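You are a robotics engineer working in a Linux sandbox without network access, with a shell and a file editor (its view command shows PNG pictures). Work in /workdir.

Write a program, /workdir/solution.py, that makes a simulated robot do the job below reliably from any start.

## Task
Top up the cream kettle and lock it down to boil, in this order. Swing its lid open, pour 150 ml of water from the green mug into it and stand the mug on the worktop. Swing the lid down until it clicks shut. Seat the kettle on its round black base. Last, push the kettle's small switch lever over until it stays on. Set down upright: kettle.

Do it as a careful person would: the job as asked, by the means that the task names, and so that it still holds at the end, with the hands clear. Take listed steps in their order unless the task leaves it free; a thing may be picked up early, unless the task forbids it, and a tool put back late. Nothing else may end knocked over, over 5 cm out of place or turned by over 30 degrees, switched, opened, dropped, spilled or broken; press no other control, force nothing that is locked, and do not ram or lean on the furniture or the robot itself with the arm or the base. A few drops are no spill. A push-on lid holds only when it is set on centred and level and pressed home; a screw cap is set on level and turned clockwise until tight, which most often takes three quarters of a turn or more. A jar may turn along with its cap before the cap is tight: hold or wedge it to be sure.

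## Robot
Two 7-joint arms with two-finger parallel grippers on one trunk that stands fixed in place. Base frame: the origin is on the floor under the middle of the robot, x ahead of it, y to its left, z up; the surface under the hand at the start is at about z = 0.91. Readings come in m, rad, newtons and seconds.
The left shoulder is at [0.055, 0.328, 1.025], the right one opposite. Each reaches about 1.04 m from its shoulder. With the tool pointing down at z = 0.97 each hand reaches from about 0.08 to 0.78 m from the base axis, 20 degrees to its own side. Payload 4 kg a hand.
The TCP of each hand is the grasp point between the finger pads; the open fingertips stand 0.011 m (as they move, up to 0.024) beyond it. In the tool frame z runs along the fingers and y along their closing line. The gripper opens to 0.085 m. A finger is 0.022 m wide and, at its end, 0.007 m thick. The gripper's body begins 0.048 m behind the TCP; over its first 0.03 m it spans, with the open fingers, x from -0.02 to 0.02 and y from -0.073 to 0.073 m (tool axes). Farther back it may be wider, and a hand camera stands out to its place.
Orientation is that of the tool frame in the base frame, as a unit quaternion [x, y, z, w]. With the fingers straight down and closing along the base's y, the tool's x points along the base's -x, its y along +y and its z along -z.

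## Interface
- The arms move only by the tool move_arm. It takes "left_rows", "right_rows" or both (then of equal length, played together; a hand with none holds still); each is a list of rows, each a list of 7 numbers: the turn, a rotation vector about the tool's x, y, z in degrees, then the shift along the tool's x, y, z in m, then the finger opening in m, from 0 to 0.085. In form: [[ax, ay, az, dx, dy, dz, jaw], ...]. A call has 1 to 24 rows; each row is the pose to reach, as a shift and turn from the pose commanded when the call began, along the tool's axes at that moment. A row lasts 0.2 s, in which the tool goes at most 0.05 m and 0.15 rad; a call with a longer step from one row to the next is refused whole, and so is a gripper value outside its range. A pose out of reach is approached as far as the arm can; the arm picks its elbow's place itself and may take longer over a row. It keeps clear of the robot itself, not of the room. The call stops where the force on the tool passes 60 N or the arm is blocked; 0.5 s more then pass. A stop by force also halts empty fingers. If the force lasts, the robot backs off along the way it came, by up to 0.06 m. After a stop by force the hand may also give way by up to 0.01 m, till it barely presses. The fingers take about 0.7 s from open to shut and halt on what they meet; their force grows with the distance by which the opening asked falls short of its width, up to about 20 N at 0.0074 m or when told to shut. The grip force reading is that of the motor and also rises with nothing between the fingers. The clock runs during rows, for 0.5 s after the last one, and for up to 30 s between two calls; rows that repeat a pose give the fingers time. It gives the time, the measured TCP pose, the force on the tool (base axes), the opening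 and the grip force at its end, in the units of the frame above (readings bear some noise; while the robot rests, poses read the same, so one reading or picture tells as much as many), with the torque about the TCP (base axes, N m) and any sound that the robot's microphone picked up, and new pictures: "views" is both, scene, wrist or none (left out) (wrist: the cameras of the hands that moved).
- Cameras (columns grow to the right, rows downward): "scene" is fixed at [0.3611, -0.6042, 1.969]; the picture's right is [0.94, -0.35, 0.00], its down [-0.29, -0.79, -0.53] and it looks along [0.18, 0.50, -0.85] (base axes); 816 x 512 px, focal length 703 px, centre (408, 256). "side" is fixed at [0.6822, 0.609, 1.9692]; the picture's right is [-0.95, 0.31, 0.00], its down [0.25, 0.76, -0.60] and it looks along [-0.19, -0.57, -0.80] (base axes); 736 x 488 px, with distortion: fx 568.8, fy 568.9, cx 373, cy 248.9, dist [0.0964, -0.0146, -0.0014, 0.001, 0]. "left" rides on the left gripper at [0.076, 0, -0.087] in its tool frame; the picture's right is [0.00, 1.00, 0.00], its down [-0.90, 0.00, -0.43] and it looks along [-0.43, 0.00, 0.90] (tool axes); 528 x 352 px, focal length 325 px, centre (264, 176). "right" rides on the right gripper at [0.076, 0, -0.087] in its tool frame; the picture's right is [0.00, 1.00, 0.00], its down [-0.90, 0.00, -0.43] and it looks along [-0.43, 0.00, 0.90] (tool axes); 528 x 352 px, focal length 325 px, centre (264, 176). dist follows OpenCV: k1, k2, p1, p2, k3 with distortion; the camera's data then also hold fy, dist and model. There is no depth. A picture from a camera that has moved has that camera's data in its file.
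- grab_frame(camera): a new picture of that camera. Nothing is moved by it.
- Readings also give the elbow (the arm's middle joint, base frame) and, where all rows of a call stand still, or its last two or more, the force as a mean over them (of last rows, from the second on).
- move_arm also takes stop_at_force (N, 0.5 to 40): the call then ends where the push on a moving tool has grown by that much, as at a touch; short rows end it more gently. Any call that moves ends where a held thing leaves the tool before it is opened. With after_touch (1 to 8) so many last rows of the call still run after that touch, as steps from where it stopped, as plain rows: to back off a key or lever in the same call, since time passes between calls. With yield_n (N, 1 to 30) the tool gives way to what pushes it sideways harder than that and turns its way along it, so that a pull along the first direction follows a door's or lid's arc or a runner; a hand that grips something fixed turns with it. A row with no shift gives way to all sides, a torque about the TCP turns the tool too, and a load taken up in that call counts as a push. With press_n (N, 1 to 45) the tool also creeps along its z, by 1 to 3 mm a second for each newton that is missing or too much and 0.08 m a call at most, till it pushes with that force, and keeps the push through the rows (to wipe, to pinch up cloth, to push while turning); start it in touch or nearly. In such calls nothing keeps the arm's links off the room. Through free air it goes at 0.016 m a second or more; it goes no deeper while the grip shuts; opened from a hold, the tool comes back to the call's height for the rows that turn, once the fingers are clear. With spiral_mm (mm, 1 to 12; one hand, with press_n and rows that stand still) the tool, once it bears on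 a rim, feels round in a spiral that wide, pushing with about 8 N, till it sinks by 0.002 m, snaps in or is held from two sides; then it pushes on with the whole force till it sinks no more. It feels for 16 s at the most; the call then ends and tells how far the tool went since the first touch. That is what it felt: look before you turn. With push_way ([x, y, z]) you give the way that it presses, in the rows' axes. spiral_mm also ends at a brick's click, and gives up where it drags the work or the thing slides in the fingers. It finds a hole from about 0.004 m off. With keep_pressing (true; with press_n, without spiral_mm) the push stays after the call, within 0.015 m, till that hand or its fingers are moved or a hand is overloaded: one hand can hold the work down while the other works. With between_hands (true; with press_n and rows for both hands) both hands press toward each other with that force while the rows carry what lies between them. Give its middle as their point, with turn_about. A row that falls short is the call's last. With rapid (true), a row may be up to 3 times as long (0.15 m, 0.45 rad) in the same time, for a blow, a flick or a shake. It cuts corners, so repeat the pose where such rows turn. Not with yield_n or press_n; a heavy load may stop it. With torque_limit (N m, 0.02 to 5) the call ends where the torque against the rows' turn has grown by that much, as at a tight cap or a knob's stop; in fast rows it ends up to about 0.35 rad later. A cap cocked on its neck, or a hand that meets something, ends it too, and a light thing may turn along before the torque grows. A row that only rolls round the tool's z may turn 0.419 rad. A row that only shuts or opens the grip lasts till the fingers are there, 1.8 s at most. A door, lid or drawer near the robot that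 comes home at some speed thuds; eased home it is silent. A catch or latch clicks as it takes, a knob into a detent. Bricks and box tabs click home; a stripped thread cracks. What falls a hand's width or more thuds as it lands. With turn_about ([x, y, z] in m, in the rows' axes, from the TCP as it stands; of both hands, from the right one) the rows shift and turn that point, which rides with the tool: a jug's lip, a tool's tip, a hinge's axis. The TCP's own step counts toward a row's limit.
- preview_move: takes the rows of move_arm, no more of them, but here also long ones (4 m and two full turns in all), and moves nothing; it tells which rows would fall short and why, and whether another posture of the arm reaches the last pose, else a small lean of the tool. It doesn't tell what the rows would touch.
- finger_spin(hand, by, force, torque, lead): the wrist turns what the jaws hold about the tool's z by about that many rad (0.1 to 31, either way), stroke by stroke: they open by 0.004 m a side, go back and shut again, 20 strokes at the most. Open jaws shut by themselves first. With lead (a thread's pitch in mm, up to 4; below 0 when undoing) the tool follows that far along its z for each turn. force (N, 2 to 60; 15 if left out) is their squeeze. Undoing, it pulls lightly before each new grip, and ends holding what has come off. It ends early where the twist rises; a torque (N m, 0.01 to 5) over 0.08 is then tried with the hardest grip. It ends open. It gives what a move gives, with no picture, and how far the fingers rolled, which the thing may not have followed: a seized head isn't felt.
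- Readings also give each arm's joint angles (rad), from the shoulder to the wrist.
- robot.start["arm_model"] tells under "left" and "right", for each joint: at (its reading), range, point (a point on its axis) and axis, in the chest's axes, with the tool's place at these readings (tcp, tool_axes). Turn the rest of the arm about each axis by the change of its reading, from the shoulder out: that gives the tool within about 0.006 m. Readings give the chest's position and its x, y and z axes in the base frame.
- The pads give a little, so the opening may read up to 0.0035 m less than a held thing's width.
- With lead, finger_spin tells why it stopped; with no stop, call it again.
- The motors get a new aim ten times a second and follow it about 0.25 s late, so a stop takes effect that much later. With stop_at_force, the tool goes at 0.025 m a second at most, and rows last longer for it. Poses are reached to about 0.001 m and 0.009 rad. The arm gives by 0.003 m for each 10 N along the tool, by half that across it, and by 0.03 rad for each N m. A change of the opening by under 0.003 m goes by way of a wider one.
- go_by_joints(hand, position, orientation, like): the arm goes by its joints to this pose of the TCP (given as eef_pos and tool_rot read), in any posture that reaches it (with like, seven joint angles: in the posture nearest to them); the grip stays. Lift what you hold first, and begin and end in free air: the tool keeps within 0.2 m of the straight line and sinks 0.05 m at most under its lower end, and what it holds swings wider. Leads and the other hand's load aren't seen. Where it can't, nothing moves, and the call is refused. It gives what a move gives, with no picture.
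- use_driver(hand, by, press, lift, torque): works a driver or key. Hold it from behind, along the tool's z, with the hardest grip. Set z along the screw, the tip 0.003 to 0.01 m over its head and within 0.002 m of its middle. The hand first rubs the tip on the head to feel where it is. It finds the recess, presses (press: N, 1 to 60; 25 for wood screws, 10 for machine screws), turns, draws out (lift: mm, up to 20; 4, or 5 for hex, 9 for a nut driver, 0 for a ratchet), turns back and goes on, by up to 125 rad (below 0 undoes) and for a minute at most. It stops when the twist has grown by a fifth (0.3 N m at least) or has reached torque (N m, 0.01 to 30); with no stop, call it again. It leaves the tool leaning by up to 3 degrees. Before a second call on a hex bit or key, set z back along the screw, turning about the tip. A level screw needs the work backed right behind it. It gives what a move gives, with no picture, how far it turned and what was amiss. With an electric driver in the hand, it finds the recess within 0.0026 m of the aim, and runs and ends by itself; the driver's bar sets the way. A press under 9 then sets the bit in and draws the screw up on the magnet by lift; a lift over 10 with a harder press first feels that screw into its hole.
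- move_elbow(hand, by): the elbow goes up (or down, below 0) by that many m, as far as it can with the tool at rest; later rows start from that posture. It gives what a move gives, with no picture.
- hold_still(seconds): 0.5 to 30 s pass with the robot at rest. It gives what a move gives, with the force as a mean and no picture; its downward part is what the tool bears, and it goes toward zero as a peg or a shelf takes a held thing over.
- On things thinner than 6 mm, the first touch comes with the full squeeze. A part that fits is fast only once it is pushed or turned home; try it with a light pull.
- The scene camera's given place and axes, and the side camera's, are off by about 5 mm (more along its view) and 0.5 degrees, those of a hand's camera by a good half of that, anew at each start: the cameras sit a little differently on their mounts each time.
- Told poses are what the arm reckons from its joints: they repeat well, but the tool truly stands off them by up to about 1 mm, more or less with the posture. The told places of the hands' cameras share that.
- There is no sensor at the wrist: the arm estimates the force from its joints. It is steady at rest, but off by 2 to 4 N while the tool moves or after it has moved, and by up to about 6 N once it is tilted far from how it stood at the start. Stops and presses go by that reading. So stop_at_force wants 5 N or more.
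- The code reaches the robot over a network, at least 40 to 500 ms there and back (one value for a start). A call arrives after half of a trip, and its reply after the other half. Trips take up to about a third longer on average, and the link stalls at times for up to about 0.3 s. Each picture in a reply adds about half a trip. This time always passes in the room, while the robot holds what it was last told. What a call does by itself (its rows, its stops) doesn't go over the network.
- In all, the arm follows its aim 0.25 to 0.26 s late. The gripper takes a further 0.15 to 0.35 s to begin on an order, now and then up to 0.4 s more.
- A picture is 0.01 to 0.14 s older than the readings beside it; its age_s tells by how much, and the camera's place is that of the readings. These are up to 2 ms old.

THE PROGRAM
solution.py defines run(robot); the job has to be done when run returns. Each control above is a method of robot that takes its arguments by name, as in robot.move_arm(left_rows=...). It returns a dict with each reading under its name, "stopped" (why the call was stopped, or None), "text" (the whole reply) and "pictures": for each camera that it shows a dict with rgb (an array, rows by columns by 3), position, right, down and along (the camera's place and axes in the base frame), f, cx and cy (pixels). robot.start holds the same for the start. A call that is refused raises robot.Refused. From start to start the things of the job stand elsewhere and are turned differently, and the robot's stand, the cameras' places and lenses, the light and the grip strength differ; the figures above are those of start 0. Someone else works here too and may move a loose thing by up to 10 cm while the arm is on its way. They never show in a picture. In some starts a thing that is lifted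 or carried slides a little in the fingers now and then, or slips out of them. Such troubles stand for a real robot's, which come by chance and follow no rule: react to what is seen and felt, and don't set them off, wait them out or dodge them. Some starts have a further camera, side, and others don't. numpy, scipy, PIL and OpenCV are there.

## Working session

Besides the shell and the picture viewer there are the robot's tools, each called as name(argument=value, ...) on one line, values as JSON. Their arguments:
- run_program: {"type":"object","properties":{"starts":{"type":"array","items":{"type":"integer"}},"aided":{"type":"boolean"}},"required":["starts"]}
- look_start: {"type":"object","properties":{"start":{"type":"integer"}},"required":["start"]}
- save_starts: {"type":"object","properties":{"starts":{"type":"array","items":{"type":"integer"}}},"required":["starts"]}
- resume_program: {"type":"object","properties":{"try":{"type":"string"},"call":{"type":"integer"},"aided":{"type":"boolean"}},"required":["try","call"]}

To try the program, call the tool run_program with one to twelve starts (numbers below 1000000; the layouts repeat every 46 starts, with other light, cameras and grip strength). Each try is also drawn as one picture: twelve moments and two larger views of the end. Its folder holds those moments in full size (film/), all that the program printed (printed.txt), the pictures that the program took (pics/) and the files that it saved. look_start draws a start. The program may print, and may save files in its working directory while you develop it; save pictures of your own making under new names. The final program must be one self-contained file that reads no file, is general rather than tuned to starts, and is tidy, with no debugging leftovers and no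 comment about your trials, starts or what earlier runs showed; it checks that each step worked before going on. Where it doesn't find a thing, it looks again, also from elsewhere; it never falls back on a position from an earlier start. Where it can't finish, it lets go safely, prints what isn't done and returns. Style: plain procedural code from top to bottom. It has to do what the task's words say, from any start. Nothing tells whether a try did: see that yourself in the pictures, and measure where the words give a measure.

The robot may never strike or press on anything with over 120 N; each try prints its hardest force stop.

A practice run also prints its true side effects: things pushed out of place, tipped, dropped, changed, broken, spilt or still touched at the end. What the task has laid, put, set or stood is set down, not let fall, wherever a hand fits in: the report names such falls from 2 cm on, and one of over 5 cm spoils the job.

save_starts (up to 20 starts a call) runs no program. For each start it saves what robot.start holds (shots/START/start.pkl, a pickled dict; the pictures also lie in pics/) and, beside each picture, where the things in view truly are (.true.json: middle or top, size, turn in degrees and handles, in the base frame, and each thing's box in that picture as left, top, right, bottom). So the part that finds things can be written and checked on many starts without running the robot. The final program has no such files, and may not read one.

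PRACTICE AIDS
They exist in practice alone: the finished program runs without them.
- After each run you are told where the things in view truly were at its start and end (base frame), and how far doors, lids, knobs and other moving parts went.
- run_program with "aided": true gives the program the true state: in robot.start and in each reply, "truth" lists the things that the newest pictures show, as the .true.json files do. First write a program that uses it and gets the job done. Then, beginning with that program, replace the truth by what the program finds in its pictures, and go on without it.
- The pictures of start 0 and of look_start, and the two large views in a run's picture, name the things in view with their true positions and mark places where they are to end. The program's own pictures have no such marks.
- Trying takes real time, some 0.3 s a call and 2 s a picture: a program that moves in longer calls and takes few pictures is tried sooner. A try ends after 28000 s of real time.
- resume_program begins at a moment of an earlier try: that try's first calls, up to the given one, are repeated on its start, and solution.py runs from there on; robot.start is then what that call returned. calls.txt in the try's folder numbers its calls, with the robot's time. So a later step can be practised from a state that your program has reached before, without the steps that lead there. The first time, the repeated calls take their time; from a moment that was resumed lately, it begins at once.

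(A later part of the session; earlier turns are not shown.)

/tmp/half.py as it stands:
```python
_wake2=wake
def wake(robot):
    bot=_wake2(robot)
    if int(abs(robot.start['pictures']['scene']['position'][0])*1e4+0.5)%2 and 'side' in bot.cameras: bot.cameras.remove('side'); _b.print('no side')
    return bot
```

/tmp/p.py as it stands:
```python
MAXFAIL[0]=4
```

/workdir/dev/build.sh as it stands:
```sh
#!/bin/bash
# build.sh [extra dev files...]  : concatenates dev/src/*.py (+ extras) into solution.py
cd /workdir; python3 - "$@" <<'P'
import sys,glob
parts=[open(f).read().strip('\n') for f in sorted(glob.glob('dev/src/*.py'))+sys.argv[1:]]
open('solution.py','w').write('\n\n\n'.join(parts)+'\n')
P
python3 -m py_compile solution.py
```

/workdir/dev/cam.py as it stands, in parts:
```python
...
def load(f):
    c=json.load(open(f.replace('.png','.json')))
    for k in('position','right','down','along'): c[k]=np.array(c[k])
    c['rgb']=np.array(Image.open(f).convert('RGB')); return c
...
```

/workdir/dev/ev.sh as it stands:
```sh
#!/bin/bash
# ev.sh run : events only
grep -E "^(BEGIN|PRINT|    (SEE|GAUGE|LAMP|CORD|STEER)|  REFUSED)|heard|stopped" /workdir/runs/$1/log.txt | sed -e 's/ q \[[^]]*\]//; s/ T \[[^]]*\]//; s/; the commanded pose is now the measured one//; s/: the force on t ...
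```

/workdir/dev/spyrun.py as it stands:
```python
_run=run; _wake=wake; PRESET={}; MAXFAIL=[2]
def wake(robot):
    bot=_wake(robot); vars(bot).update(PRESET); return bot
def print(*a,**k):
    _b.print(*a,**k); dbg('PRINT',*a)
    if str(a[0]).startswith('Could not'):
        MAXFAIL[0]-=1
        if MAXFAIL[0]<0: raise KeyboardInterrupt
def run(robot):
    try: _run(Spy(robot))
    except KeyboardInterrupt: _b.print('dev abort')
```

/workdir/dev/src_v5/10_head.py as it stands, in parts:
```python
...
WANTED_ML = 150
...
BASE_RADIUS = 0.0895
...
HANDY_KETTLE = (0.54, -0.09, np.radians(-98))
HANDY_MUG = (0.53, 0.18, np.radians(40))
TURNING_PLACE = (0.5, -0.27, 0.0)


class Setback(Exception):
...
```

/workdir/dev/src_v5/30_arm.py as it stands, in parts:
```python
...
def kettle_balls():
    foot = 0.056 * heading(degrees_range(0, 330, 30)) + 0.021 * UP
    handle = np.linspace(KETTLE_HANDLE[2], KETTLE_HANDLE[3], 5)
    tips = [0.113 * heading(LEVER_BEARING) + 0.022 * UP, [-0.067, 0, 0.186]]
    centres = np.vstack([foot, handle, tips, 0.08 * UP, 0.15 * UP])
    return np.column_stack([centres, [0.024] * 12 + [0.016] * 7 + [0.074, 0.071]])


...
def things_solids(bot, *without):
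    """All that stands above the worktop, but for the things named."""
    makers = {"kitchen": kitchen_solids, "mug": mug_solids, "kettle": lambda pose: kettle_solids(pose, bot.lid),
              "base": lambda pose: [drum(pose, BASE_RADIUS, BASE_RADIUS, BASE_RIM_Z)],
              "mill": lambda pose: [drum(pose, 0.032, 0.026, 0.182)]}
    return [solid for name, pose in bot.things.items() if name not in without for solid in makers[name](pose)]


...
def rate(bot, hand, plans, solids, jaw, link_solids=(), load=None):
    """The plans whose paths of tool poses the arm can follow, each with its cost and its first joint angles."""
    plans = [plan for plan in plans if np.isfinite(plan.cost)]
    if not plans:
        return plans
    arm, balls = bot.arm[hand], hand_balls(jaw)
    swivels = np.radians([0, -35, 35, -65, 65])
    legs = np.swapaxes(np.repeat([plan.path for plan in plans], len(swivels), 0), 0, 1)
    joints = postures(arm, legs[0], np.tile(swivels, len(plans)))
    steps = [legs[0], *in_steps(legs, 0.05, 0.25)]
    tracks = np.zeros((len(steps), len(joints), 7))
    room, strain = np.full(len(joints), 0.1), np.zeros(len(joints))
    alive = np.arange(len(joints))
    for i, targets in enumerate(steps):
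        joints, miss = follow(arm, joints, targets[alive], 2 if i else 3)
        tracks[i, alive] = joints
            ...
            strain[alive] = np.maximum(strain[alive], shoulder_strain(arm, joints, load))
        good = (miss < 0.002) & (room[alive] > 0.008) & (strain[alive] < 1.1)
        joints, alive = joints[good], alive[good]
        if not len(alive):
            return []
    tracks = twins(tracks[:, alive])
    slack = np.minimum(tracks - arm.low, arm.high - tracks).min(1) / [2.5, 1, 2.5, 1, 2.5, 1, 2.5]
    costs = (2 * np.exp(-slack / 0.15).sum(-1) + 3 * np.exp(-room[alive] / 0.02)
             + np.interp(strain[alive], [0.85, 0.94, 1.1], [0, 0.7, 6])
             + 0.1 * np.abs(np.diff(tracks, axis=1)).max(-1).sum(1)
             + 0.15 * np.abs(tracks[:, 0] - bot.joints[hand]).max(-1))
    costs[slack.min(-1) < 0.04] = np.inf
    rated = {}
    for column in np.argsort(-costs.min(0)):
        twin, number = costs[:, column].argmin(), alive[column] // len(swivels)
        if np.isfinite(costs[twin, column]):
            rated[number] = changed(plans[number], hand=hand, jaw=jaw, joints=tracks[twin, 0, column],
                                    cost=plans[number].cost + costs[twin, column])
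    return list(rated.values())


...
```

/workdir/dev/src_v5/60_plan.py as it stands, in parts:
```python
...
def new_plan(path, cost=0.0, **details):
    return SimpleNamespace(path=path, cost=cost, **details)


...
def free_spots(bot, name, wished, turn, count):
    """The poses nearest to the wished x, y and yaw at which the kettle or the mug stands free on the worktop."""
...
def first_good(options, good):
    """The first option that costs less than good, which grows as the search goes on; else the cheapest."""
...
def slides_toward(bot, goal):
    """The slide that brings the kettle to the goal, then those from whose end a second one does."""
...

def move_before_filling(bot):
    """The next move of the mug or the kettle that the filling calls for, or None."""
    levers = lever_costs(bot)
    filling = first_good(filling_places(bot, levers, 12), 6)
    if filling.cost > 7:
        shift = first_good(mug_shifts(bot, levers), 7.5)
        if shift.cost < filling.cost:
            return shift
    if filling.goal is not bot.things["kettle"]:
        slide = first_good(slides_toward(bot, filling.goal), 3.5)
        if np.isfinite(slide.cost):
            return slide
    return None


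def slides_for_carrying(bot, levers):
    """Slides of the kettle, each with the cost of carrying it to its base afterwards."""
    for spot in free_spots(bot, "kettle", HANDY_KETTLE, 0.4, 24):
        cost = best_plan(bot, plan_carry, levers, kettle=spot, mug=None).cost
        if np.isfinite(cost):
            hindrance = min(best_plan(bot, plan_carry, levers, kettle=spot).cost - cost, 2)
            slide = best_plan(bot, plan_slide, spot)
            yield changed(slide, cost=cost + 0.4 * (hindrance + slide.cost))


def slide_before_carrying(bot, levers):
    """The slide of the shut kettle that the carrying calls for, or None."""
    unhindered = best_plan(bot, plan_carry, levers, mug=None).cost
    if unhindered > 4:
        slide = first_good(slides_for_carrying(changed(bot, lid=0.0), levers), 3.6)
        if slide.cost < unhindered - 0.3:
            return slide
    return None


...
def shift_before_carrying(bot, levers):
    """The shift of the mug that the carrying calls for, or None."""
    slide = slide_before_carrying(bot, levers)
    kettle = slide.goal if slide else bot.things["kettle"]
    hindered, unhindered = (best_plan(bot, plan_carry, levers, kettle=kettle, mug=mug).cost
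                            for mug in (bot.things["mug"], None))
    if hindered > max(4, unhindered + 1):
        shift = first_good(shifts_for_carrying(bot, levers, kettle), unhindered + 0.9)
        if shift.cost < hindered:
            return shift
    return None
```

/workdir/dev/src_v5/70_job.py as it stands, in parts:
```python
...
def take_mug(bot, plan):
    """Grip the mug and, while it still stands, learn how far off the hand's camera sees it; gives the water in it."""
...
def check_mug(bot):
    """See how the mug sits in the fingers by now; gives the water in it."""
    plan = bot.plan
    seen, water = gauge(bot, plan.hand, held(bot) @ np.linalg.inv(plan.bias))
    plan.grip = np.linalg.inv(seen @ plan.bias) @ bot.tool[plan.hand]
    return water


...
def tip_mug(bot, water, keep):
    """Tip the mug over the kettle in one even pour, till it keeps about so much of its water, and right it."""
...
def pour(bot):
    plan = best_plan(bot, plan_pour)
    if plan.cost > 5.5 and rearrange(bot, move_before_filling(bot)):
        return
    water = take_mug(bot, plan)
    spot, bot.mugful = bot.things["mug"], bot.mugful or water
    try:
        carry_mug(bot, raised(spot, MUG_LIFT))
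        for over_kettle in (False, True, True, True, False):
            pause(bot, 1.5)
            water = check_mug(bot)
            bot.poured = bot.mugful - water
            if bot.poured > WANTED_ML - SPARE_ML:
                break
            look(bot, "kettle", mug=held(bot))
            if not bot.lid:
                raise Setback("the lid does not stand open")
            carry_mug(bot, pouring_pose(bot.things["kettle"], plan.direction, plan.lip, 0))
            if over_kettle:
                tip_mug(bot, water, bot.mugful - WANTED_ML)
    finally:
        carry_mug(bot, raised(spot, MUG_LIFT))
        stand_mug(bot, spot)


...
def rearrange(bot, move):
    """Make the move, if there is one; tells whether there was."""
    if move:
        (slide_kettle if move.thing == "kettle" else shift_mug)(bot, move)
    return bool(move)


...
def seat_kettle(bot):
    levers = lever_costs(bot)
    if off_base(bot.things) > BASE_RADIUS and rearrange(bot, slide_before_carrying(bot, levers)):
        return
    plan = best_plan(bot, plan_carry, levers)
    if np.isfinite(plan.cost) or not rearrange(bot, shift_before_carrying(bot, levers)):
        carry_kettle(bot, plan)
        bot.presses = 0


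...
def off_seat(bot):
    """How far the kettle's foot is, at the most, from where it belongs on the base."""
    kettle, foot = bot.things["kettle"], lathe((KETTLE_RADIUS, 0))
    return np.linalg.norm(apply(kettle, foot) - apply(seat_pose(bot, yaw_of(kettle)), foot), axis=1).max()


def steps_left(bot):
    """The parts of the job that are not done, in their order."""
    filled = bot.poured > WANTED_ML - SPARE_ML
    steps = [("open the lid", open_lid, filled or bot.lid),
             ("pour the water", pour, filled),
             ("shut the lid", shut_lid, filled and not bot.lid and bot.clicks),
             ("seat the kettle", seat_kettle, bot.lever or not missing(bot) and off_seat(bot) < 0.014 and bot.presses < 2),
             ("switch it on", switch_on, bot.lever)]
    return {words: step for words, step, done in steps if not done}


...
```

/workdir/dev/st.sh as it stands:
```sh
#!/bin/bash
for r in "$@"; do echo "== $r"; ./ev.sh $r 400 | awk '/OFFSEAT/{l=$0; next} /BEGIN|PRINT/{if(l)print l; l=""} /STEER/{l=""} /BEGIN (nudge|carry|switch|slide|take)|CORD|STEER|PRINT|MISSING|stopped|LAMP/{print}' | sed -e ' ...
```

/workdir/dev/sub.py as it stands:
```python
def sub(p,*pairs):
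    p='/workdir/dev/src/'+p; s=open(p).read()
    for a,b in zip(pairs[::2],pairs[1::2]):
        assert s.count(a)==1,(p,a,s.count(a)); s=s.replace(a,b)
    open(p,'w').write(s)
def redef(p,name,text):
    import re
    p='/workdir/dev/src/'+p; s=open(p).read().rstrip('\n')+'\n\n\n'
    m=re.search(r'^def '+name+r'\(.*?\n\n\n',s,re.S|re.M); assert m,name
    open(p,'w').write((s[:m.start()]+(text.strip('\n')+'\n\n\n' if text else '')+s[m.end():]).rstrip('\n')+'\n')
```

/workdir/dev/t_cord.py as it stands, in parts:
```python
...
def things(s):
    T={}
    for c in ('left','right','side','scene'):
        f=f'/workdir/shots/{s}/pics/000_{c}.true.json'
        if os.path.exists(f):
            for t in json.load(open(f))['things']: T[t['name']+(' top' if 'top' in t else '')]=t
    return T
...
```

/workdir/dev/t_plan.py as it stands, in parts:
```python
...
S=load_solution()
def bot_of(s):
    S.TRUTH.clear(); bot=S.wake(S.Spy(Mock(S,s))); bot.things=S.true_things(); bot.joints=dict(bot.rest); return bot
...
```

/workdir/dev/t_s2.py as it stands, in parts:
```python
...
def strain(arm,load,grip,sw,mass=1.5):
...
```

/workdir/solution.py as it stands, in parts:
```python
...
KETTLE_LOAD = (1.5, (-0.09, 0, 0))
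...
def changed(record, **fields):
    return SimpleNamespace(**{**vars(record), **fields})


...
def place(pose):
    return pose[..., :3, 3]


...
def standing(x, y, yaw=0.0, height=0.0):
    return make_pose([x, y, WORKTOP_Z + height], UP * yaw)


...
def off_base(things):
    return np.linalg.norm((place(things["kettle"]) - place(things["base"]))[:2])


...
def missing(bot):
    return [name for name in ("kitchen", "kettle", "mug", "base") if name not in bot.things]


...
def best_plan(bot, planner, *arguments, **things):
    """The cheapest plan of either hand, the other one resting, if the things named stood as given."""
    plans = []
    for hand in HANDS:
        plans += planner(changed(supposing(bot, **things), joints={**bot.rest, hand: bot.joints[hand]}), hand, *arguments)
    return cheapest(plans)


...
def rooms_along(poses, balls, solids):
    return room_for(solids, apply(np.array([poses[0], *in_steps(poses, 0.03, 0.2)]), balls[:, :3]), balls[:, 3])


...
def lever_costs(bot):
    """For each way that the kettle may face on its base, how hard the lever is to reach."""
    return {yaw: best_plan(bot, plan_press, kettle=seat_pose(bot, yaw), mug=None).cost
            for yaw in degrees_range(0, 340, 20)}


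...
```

```bash
cd /workdir/dev; cat sub.py; python3 - <<'E'
from sub import *
sub('30_arm.py','''    swivels = np.radians([0, -35, 35, -65, 65])
''','''    swivels = np.radians([0, -35, 35, -65, 65] + [-85, 85] * (load is KETTLE_LOAD))
''','''np.interp(strain[alive], [0.85, 0.94, 1.1], [0, 0.7, 6])''','''np.interp(strain[alive], [0.85, 0.93, 1.1], [0, 0.7, 12])''',
'''rated[number] = changed(plans[number], hand=hand, jaw=jaw,''','''rated[number] = changed(plans[number], hand=hand, jaw=jaw, strain=strain[alive[column]],''')
E
./build.sh dev/dbg.py dev/spyrun.py; cp ../solution.py /tmp/sol_mock.py; export SOL=/tmp/sol_mock.py; cat > t_hv3.py <<'E'
from t_plan import *
for s in map(int,sys.argv[1:]):
    bot=bot_of(s); b=S.place(bot.things['base']); lv=S.lever_costs(bot); del bot.things['mug']; print(s,b[:2].round(2))
    for x in (0.75,0.68,0.61,0.54):
        out=[]
        for y in (0.2,0.1,0.0,-0.1):
            best=(np.inf,0,None)
            for yaw in (-130,-100,-70):
                k=S.standing(x,y,np.radians(yaw))
                if S.rooms_along([k],S.kettle_balls(),S.things_solids(bot,'kettle'))[0]<0.02: continue
                p=S.best_plan(bot,S.plan_carry,lv,kettle=k)
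                if p.cost<best[0]: best=(p.cost,yaw,p)
            p=best[2]; out.append(f"{p.cost:4.1f} {p.hand[0]} s{p.strain:.2f} {best[1]:4d}>{np.degrees(p.yaw):.0f}" if p else '          -           ')
        print(' ',x,' | '.join(out),flush=True)
E
(python3 t_hv3.py 25 19 4 33 > /tmp/a.txt &  python3 t_hv3.py 12 18 2 6 >/tmp/b.txt; wait; cat /tmp/a.txt /tmp/b.txt)
```

```text
def sub(p,*pairs):
    p='/workdir/dev/src/'+p; s=open(p).read()
    for a,b in zip(pairs[::2],pairs[1::2]):
        assert s.count(a)==1,(p,a,s.count(a)); s=s.replace(a,b)
    open(p,'w').write(s)
def redef(p,name,text):
    import re
    p='/workdir/dev/src/'+p; s=open(p).read().rstrip('\n')+'\n\n\n'
    m=re.search(r'^def '+name+r'\(.*?\n\n\n',s,re.S|re.M); assert m,name
    open(p,'w').write((s[:m.start()]+(text.strip('\n')+'\n\n\n' if text else '')+s[m.end():]).rstrip('\n')+'\n')
25 [0.91 0.08]
  0.75 11.1 l s1.03  -70>240 |           -            |           -            | 11.4 l s1.02 -130>240
  0.68 12.6 l s1.03 -100>240 | 14.8 l s1.04 -130>240 | 11.6 l s1.03  -70>240 | 11.3 l s1.03 -130>240
  0.61           -            |           -            |           -            | 11.7 l s1.03  -70>240
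  0.54           -            |           -            |           -            |           -           
19 [0.86 0.24]
  0.75           -            |           -            |  2.9 l s0.87 -130>260 |  3.3 l s0.88 -130>260
  0.68           -            |  3.0 l s0.93 -100>280 |  2.7 l s0.88  -70>260 |  2.7 l s0.90 -130>280
  0.61 11.1 l s1.05  -70>260 | 10.8 l s1.02 -100>260 |  6.6 l s0.98  -70>280 |  3.9 l s0.90 -130>280
  0.54 11.1 l s1.05  -70>260 | 11.2 l s1.05  -70>260 | 10.6 l s1.04 -100>260 |  7.5 l s0.98  -70>280
4 [0.83 0.06]
  0.75           -            |           -            |           -            |           -           
  0.68  3.5 l s0.87 -100>260 |           -            |           -            |  2.4 l s0.88 -130>260
  0.61  3.9 r s0.92  -70>260 |  3.5 r s0.91  -70>260 |  7.3 l s0.98 -100>240 |  3.7 l s0.92 -130>260
  0.54 10.2 r s1.03  -70>300 | 10.8 l s1.04  -70>240 |  8.2 l s0.98 -100>240 |  7.7 l s0.98 -130>240
33 [0.8  0.27]
  0.75           -            |           -            |           -            |           -           
  0.68           -            |  2.1 l s0.81 -100>280 |  2.8 l s0.88  -70>300 |  2.5 l s0.86 -130>280
  0.61  4.2 l s0.94  -70>260 |  4.0 l s0.94 -100>260 |  2.8 l s0.86  -70>280 |  3.3 l s0.78 -130>280
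  0.54  4.0 l s0.94  -70>260 |  4.2 l s0.93 -100>260 |  3.4 l s0.93 -100>260 |  3.6 l s0.93 -130>260
12 [0.9  0.15]
  0.75           -            |           -            |  6.9 l s0.96 -130>260 |  6.8 l s0.96 -130>260
  0.68  7.9 l s0.96 -100>260 |  9.7 l s0.96 -130>260 |  6.7 l s0.97  -70>260 |  6.8 l s0.96 -130>260
  0.61 16.0 l s1.10  -70>240 | 16.1 l s1.10  -70>240 | 15.1 l s1.08  -70>280 |  7.4 l s0.98  -70>260
  0.54           -            |           -            | 16.7 l s1.10  -70>240 | 15.3 l s1.08  -70>280
18 [0.81 0.08]
  0.75           -            |           -            |           -            |           -           
  0.68           -            |           -            |           -            |           -           
  0.61 10.3 l s1.00  -70>240 |  7.8 l s0.94 -100>240 |  6.8 l s0.94 -100>240 |  5.7 l s0.92 -130>240
  0.54 10.4 l s1.01  -70>240 | 10.6 l s1.01  -70>240 |  7.7 l s0.94 -100>240 |  7.1 l s0.94 -130>240
2 [0.77 0.14]
  0.75           -            |           -            |           -            |           -           
  0.68           -            |           -            |           -            |  2.3 l s0.86 -130>260
  0.61           -            |           -            |  2.2 l s0.86  -70>280 |  3.1 l s0.79 -130>260
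  0.54  4.0 l s0.93  -70>240 |  4.1 l s0.93  -70>240 |  3.6 l s0.94 -100>260 |  3.6 l s0.93 -130>260
6 [0.75 0.2 ]
  0.75           -            |           -            |           -            |           -           
  0.68           -            |           -            |           -            |  3.8 l s0.86 -130>280
  0.61           -            |           -            |  2.9 l s0.88 -100>260 |  2.9 l s0.89 -130>260
  0.54  3.0 l s0.89  -70>260 |  2.9 l s0.92  -70>280 |  2.7 l s0.88 -100>260 |  3.0 l s0.90 -100>280
```

```bash
cd /workdir/dev; for r in ../runs/02[0-6]* ../runs/039*; do [ -f $r/log.txt ] && echo $(basename $r) $(grep GAUGE $r/log.txt | awk '{print $2}'); done; ./st.sh 039_start138002 039_start184033 | cut -c1-170
```

```text
020_start18
020_start2
020_start27
020_start33
021_start10
021_start12
021_start13
021_start18
021_start2
021_start3
022_start10 190.0 197.8 191.6 32.9 37.0
022_start2 200.8 197.4 191.6 42.3 50.7
022_start3 198.6 197.7 200.5 194.9 195.8 41.9 50.0 45.9 45.2
022_start5 200.1 190.1 197.9 42.8 44.5
023_start13
023_start18 198.8 198.5
023_start2
023_start33 198.4 200.4
026_start2
026_start3 198.7 201.4 198.1 198.1
039_start138002 201.0 200.3 200.3 53.5 51.8
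039_start184033 199.0 200.0 200.4 200.7 199.7 51.4 51.9 45.9 49.0
039_start230016 199.6 200.0 200.5 200.1 201.2 54.9 51.7 263.0 58.8
039_start276020 199.0 200.1 200.5 200.6 201.3 55.1 54.6
039_start46025 197.9 197.6 201.3 200.4 200.3 54.4 53.7 51.4 49.3
039_start92012 202.3 200.8 200.8 54.0 53.9 47.9 48.3 50.6 50.3
== 039_start138002
BEGIN slide_kettle right 3.8
BEGIN slide_kettle right 1.8
BEGIN take_mug right 3.6
 #113 288.0 (800) mo feel<stand_mug r [0.5133, 0.1996, 0.9719] F [1.3, 0.9, -1.5] w 0.078 40.8 stopped in row 6 (right hand) touch; the commanded pose now lies on the row
BEGIN carry_kettle left 4.0
 STEER 
 ket 0.782,0.143 y-81 | bas 0.781,0.138 | OFFSEAT 16.8 lid 0 None 0.2s
BEGIN carry_kettle left 1.8
 STEER 
 ket 0.784,0.136 y-83 | bas 0.788,0.130 | OFFSEAT 11.5 lid 0 None 0.2s
BEGIN switch_on right 0.4
 LAMP True
 ket 0.785,0.136 y-83 | bas 0.788,0.131 | OFFSEAT 11.6 lid 0 None 0.2s
PRINT Done, with 147 ml poured.
== 039_start184033
BEGIN take_mug left 8.3
 #28 83.2 (197) mo feel<stand_mug l [0.5298, 0.1814, 0.9838] F [-0.4, -1.6, -3.4] w 0.0784 37.6 stopped in row 6 (left hand) touch; the commanded pose now lies on the row
BEGIN slide_kettle right 1.3
BEGIN take_mug right 3.1
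 #116 286.1 (827) mo feel<stand_mug r [0.5266, 0.1766, 0.9709] F [-3.6, -3.5, -1.9] w 0.078 37.3 stopped in row 6 (right hand) touch; the commanded pose now lies on the r
BEGIN take_mug left 4.5
 #167 387.9 (1078) mo feel<swing_lid r [0.5275, -0.1473, 1.1545] F [-1.0, -2.0, 0.3] w 0.0212 37.7 heard: click stopped in row 5 (right hand) touch; the commanded pose no
BEGIN slide_kettle right 3.9
BEGIN carry_kettle left 3.7
 STEER 
 ket 0.801,0.269 y-75 | bas 0.798,0.268 | OFFSEAT 12.5 lid 0 None 0.2s
BEGIN switch_on right 0.7
 LAMP True
 ket 0.801,0.269 y-75 | bas 0.798,0.268 | OFFSEAT 12.7 lid 0 None 0.2s
PRINT Done, with 149 ml poured.
```

```bash
cd /workdir/dev; grep -B3 -A1 "GAUGE 263" ../runs/039_start230016/log.txt | cut -c1-200; cat t_g2.py | head -30; ls ../runs/039_start230016/*.pkl | tr '\n' ' ' | sed 's#../runs/039_start230016/##g' | cut -c1-1500
```

```text
    SEE kit 0.229,0.383 | mug 0.587,0.127 y17 | mil 0.748,-0.011 | ket 0.539,-0.093 y-83 | bas 0.511,0.289 lid 82 None 0.2s
  #155 339.0 (990) mo feel<reach l [0.5869, 0.1279, 0.9835] F [-1.8, 1.9, 2.0] T [-0.37, -0.14, 0.04] w 0.0853 0.0 q [0.37, 0.53, -0.01, 1.36, 0.04, 1.08, -0.18]
  #156 340.8 (996) mo set_jaw<pinch l [0.5873, 0.1275, 0.9841] F [-1.89, 2.34, 2.32] T [-0.25, -0.15, 0.07] w 0.0784 32.4 q [0.37, 0.53, -0.01, 1.35, 0.04, 1.08, -0.18]
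    GAUGE 263.0 ml [-0.3 -0.4 -0.5] [ 0.2 -0.9 -0. ]
  #158 342.5 (1003) mo carry_mug<shift_mug l [0.5873, 0.1277, 0.999] F [-2.1, 1.7, -2.6] T [-0.4, -0.17, -0.09] w 0.0784 32.8 q [0.37, 0.52, -0.01, 1.32, 0.04, 1.13, -0.18]
from t_g import *
def gauge(bot,hand,mug,xy,glint,dil):
    views,doubt=[S.changed(S.take_view(bot,hand),doubt=np.zeros(6))],S.LOOSE_DOUBT[:5]+[0]
    rim,water=[("rim",S.lathe(S.MUG_RIM))],[("water",S.lathe((S.MUG_BORE,0)))]
    fits=[S.fit(views,[S.raised(mug,-sunk)],[rim],[doubt],(),(0.012,0.008,0.004,0.002,0.001)) for sunk in (0,0.012)]
    (mug,),_,((good,_),)=max(fits,key=lambda r:r[2][0,0])
    if glint:
        rgb=views[0].rgb; blue=rgb[...,2].copy()
        m=blue>glint*cv2.morphologyEx(blue,cv2.MORPH_OPEN,np.ones((7,7)))
        rgb[S.ndimage.binary_dilation(m,iterations=dil)]=np.nan
    levels=[S.make_pose(S.apply(mug,S.UP*l)) for l in np.arange(S.MUG_FLOOR_Z,0.085,0.002)]
    surface=max(levels,key=lambda p:S.evidence(views,S.moved(p,water),(),0.0012))
    (surface,),_,_=S.fit(views,[surface],[water],[[xy,xy,0.01,0,0,0]],(),(0.003,0.002,0.001))
    return 1e6*np.pi*S.MUG_BORE**2*(S.place(np.linalg.inv(mug)@surface)[2]-S.MUG_FLOOR_Z)
D=[[x for x in gauges(r)] for r in sys.argv[1:]]
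for xy,glint,dil in [(0.01,0,0),(0.0003,0,0),(0.01,1.1,3),(0.0003,1.1,3),(0.0001,1.1,3),(0.01,1.06,3),(0.0003,1.06,3)]:
    print(xy,glint,' | '.join(' '.join(f'{gauge(b,h,m,xy,glint,dil):.0f}' for g,b,h,m in d) for d in D))
g007_scene.pkl g008_right.pkl g009_left.pkl g010_side.pkl g014_scene.pkl g015_right.pkl g016_left.pkl g017_side.pkl g019_scene.pkl g020_right.pkl g021_left.pkl g022_side.pkl g025_right.pkl g030_right.pkl g038_scene.pkl g039_right.pkl g040_left.pkl g041_side.pkl g046_scene.pkl g047_right.pkl g048_left.pkl g049_side.pkl g051_scene.pkl g052_right.pkl g053_left.pkl g054_side.pkl g064_scene.pkl g065_right.pkl g066_left.pkl g067_side.pkl g071_scene.pkl g072_right.pkl g073_left.pkl g074_side.pkl g076_scene.pkl g077_right.pkl g078_left.pkl g079_side.pkl g089_scene.pkl g090_right.pkl g091_left.pkl g092_side.pkl g097_scene.pkl g098_right.pkl g099_left.pkl g100_side.pkl g102_scene.pkl g103_right.pkl g104_left.pkl g105_side.pkl g108_right.pkl g111_right.pkl g112_scene.pkl g113_right.pkl g114_left.pkl g115_side.pkl g118_right.pkl g119_scene.pkl g120_right.pkl g121_left.pkl g122_side.pkl g128_right.pkl g131_right.pkl g139_scene.pkl g140_right.pkl g141_left.pkl g142_side.pkl g146_scene.pkl g147_right.pkl g148_left.pkl g149_side.pkl g151_scene.pkl g152_right.pkl g153_left.pkl g154_side.pkl g157_left.pkl g162_left.pkl g169_scene.pkl g170_right.pkl g171_left.pkl g172_side.pkl g178_scene.pkl g179_right.pkl g180_left.pkl g181_side.pkl g183_scene.pkl g184_right.pkl g185_left.pkl g186_side.pkl g195_scene.pkl g196_right.pkl g197_left.pkl g198_side.pkl g203_scene.pkl g204_right.pkl g205_left.pkl g206_side.pkl g208_scene.pkl g209_right.pkl g210_left.pkl g211_side.pkl g216_scene.pkl g217_right.pkl g21
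```

```bash
cd /workdir/dev; python3 - <<'E'
import pickle,numpy as np
from PIL import Image
ims=[pickle.load(open(f'../runs/039_start230016/{n}.pkl','rb'))['pic']['rgb'] for n in ('g118_right','g128_right','g157_left','g162_left')]
Image.fromarray(np.vstack([np.hstack(ims[:2]),np.hstack(ims[2:])]).astype('uint8')).save('/tmp/v.png')
E
```

```text
(no output)
```

View /tmp/v.png

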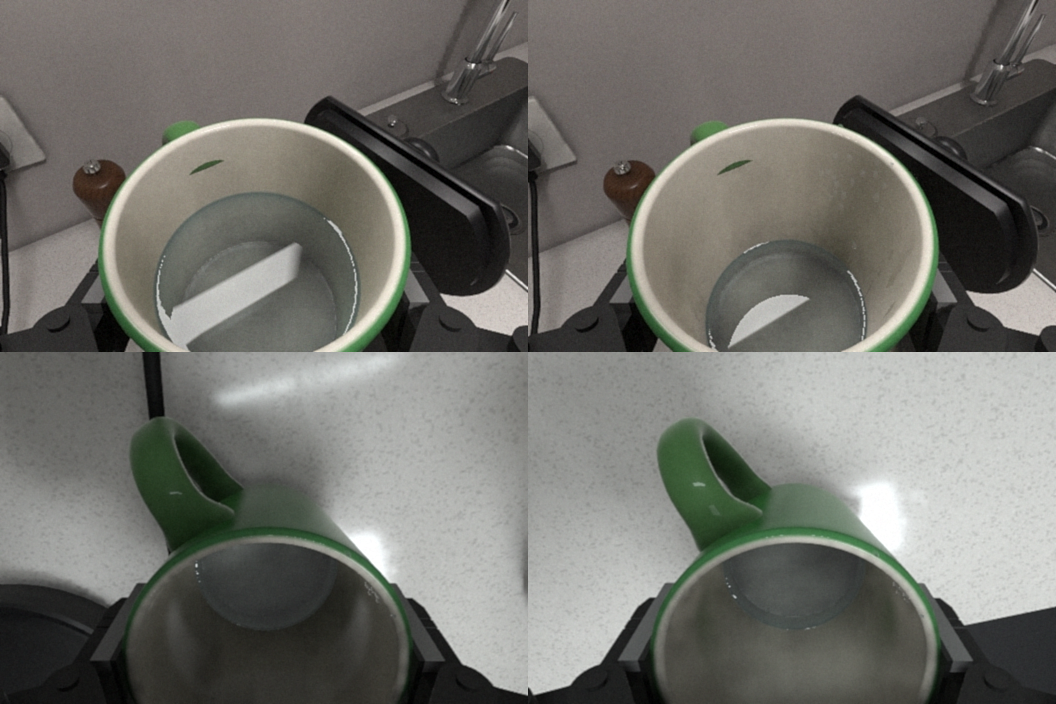

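```bash
cd /workdir/dev; python3 - <<'E'
from sub import *
sub('10_head.py','''TURNING_PLACE = (0.5, -0.27, 0.0)
''','''TURNING_PLACE = (0.5, -0.27, 0.0)
BEFORE_FAR_BASE = (0.68, -0.09, np.radians(-128))
''')
redef('60_plan.py','slides_for_carrying','''
def slides_for_carrying(bot, levers):
    """Slides of the kettle, each with the cost of carrying it to its base afterwards."""
    spots = [free_spots(bot, "kettle", wished, 0.4, 15) for wished in (HANDY_KETTLE, BEFORE_FAR_BASE)]
    for spot in itertools.chain(*zip(*spots)):
        cost = best_plan(bot, plan_carry, levers, kettle=spot, mug=None).cost
        if np.isfinite(cost):
            hindrance = min(best_plan(bot, plan_carry, levers, kettle=spot).cost - cost, 2)
            yield new_plan([], cost + 0.4 * (hindrance + min(best_plan(bot, plan_slide, spot).cost, 10)), goal=spot)
''')
redef('60_plan.py','slide_before_carrying','''
def place_to_carry_from(bot, levers):
    """Where the kettle should stand to be carried to its base: where it is, unless a slide makes it easier."""
    unhindered = best_plan(bot, plan_carry, levers, mug=None).cost
    if unhindered > 4 and off_base(bot.things) > BASE_RADIUS:
        other = first_good(carrying_places(changed(bot, lid=0.0), levers), 3.6)
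        if other.cost < unhindered - 0.3:
            return other.goal
    return bot.things["kettle"]
''')
sub('60_plan.py','''def slides_for_carrying(bot, levers):
    """Slides of the kettle, each with the cost of carrying it to its base afterwards."""''','''def carrying_places(bot, levers):
    """Places for the kettle, each with the cost of sliding it there and carrying it to its base."""''',
'''    slide = slide_before_carrying(bot, levers)
    kettle = slide.goal if slide else bot.things["kettle"]
''','''    kettle = place_to_carry_from(bot, levers)
''',
'''    if filling.goal is not bot.things["kettle"]:
        slide = first_good(slides_toward(bot, filling.goal), 3.5)
        if np.isfinite(slide.cost):
            return slide
    return None
''','''    return slide_toward(bot, filling.goal)
''',
'''def move_before_filling(bot):''','''def slide_toward(bot, goal):
    """The next slide on the kettle's way to the goal, or None."""
    if goal is bot.things["kettle"]:
        return None
    slide = first_good(slides_toward(bot, goal), 3.5)
    return slide if np.isfinite(slide.cost) else None


def move_before_filling(bot):''')
sub('70_job.py','''    if off_base(bot.things) > BASE_RADIUS and rearrange(bot, slide_before_carrying(bot, levers)):
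''','''    if rearrange(bot, slide_toward(bot, place_to_carry_from(bot, levers))):
''',
'''    water = take_mug(bot, plan)
    spot, bot.mugful = bot.things["mug"], bot.mugful or water
''','''    readings = [take_mug(bot, plan)]
    spot = bot.things["mug"]
''',
'''            water = check_mug(bot)
            bot.poured = bot.mugful - water
''','''            readings.append(check_mug(bot))
            if bot.mugful:
                bot.poured = bot.mugful - readings[-1]
''',
'''                tip_mug(bot, water, bot.mugful - WANTED_ML)
''','''                bot.mugful = bot.mugful or np.median(readings)
                tip_mug(bot, bot.mugful - bot.poured, bot.mugful - WANTED_ML)
''',
'''not missing(bot) and off_seat(bot) < 0.014 and bot.presses < 2''','''not missing(bot) and is_seated(bot) and bot.presses < 2''',
'''def steps_left(bot):''','''def is_seated(bot):
    return off_base(bot.things) < 0.011 and off_seat(bot) < 0.02


def steps_left(bot):''')
E
./build.sh dev/dbg.py dev/spyrun.py; cp ../solution.py /tmp/sol_mock.py; export SOL=/tmp/sol_mock.py
(timeout 560 python3 t_job.py 25 19 4 33 3 15 > /tmp/a.txt 2>&1 &  timeout 560 python3 t_job.py 12 18 2 6 23 31 >/tmp/b.txt 2>&1; wait; cat /tmp/a.txt /tmp/b.txt)
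```

```text
25 ok cpu 48 take_:r6.9 swing:r1.0 take_:r3.0 take_:l11.6 swing:r1.0 slide:r1.4 carry:l11.4 switc:l0.6
19 ok cpu 107 take_:l8.2 slide:r3.8 slide:r1.9 swing:r1.0 take_:r3.2 take_:r2.9 swing:r1.1 slide:r0.9 carry:l2.7 switc:r0.7
4 ok cpu 110 take_:l8.6 slide:r3.8 slide:r1.2 swing:r1.0 take_:r3.2 swing:r1.1 slide:r1.4 carry:l2.5 switc:r0.6
33 ok cpu 84 take_:l8.3 slide:r1.3 swing:r1.1 take_:r3.1 swing:r1.0 slide:r1.0 carry:l3.2 switc:r0.7
3 ok cpu 18 take_:l7.3 swing:r1.0 take_:r3.3 take_:r2.8 swing:r1.0 slide:r0.9 carry:l2.6 switc:r0.7
15 ok cpu 87 slide:r3.7 slide:r2.3 swing:r1.0 take_:r3.7 take_:r3.1 swing:r0.9 slide:r1.0 carry:l2.8 switc:r0.6
12 ok cpu 61 swing:r1.1 take_:r3.3 take_:l7.9 swing:r1.0 slide:r1.1 carry:l7.6 switc:l0.6
18 ok cpu 95 slide:r2.8 swing:r1.2 take_:l3.7 take_:l5.3 swing:r1.4 slide:r1.4 carry:l5.1 switc:r0.6
2 ok cpu 79 slide:r3.3 slide:r1.3 swing:r1.1 take_:r3.2 swing:r1.0 slide:r1.1 carry:l2.3 switc:r0.6
6 ok cpu 37 take_:l7.7 slide:l3.2 slide:r2.6 swing:r1.0 take_:r3.6 swing:r0.9 carry:l3.0 switc:r0.6
23 ok cpu 31 take_:l7.7 slide:r3.6 slide:r2.1 swing:r1.0 take_:r3.6 swing:r0.9 carry:l2.8 switc:r0.6
31 ok cpu 70 take_:l8.4 slide:r3.0 swing:r1.0 take_:r3.2 swing:r1.1 slide:r1.0 carry:l2.1 switc:r0.6
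```

```bash
cd /workdir/dev; ./build.sh dev/dbg.py dev/spyrun.py dev/watch.py /tmp/p.py /tmp/half.py
```

```text
(no output)
```

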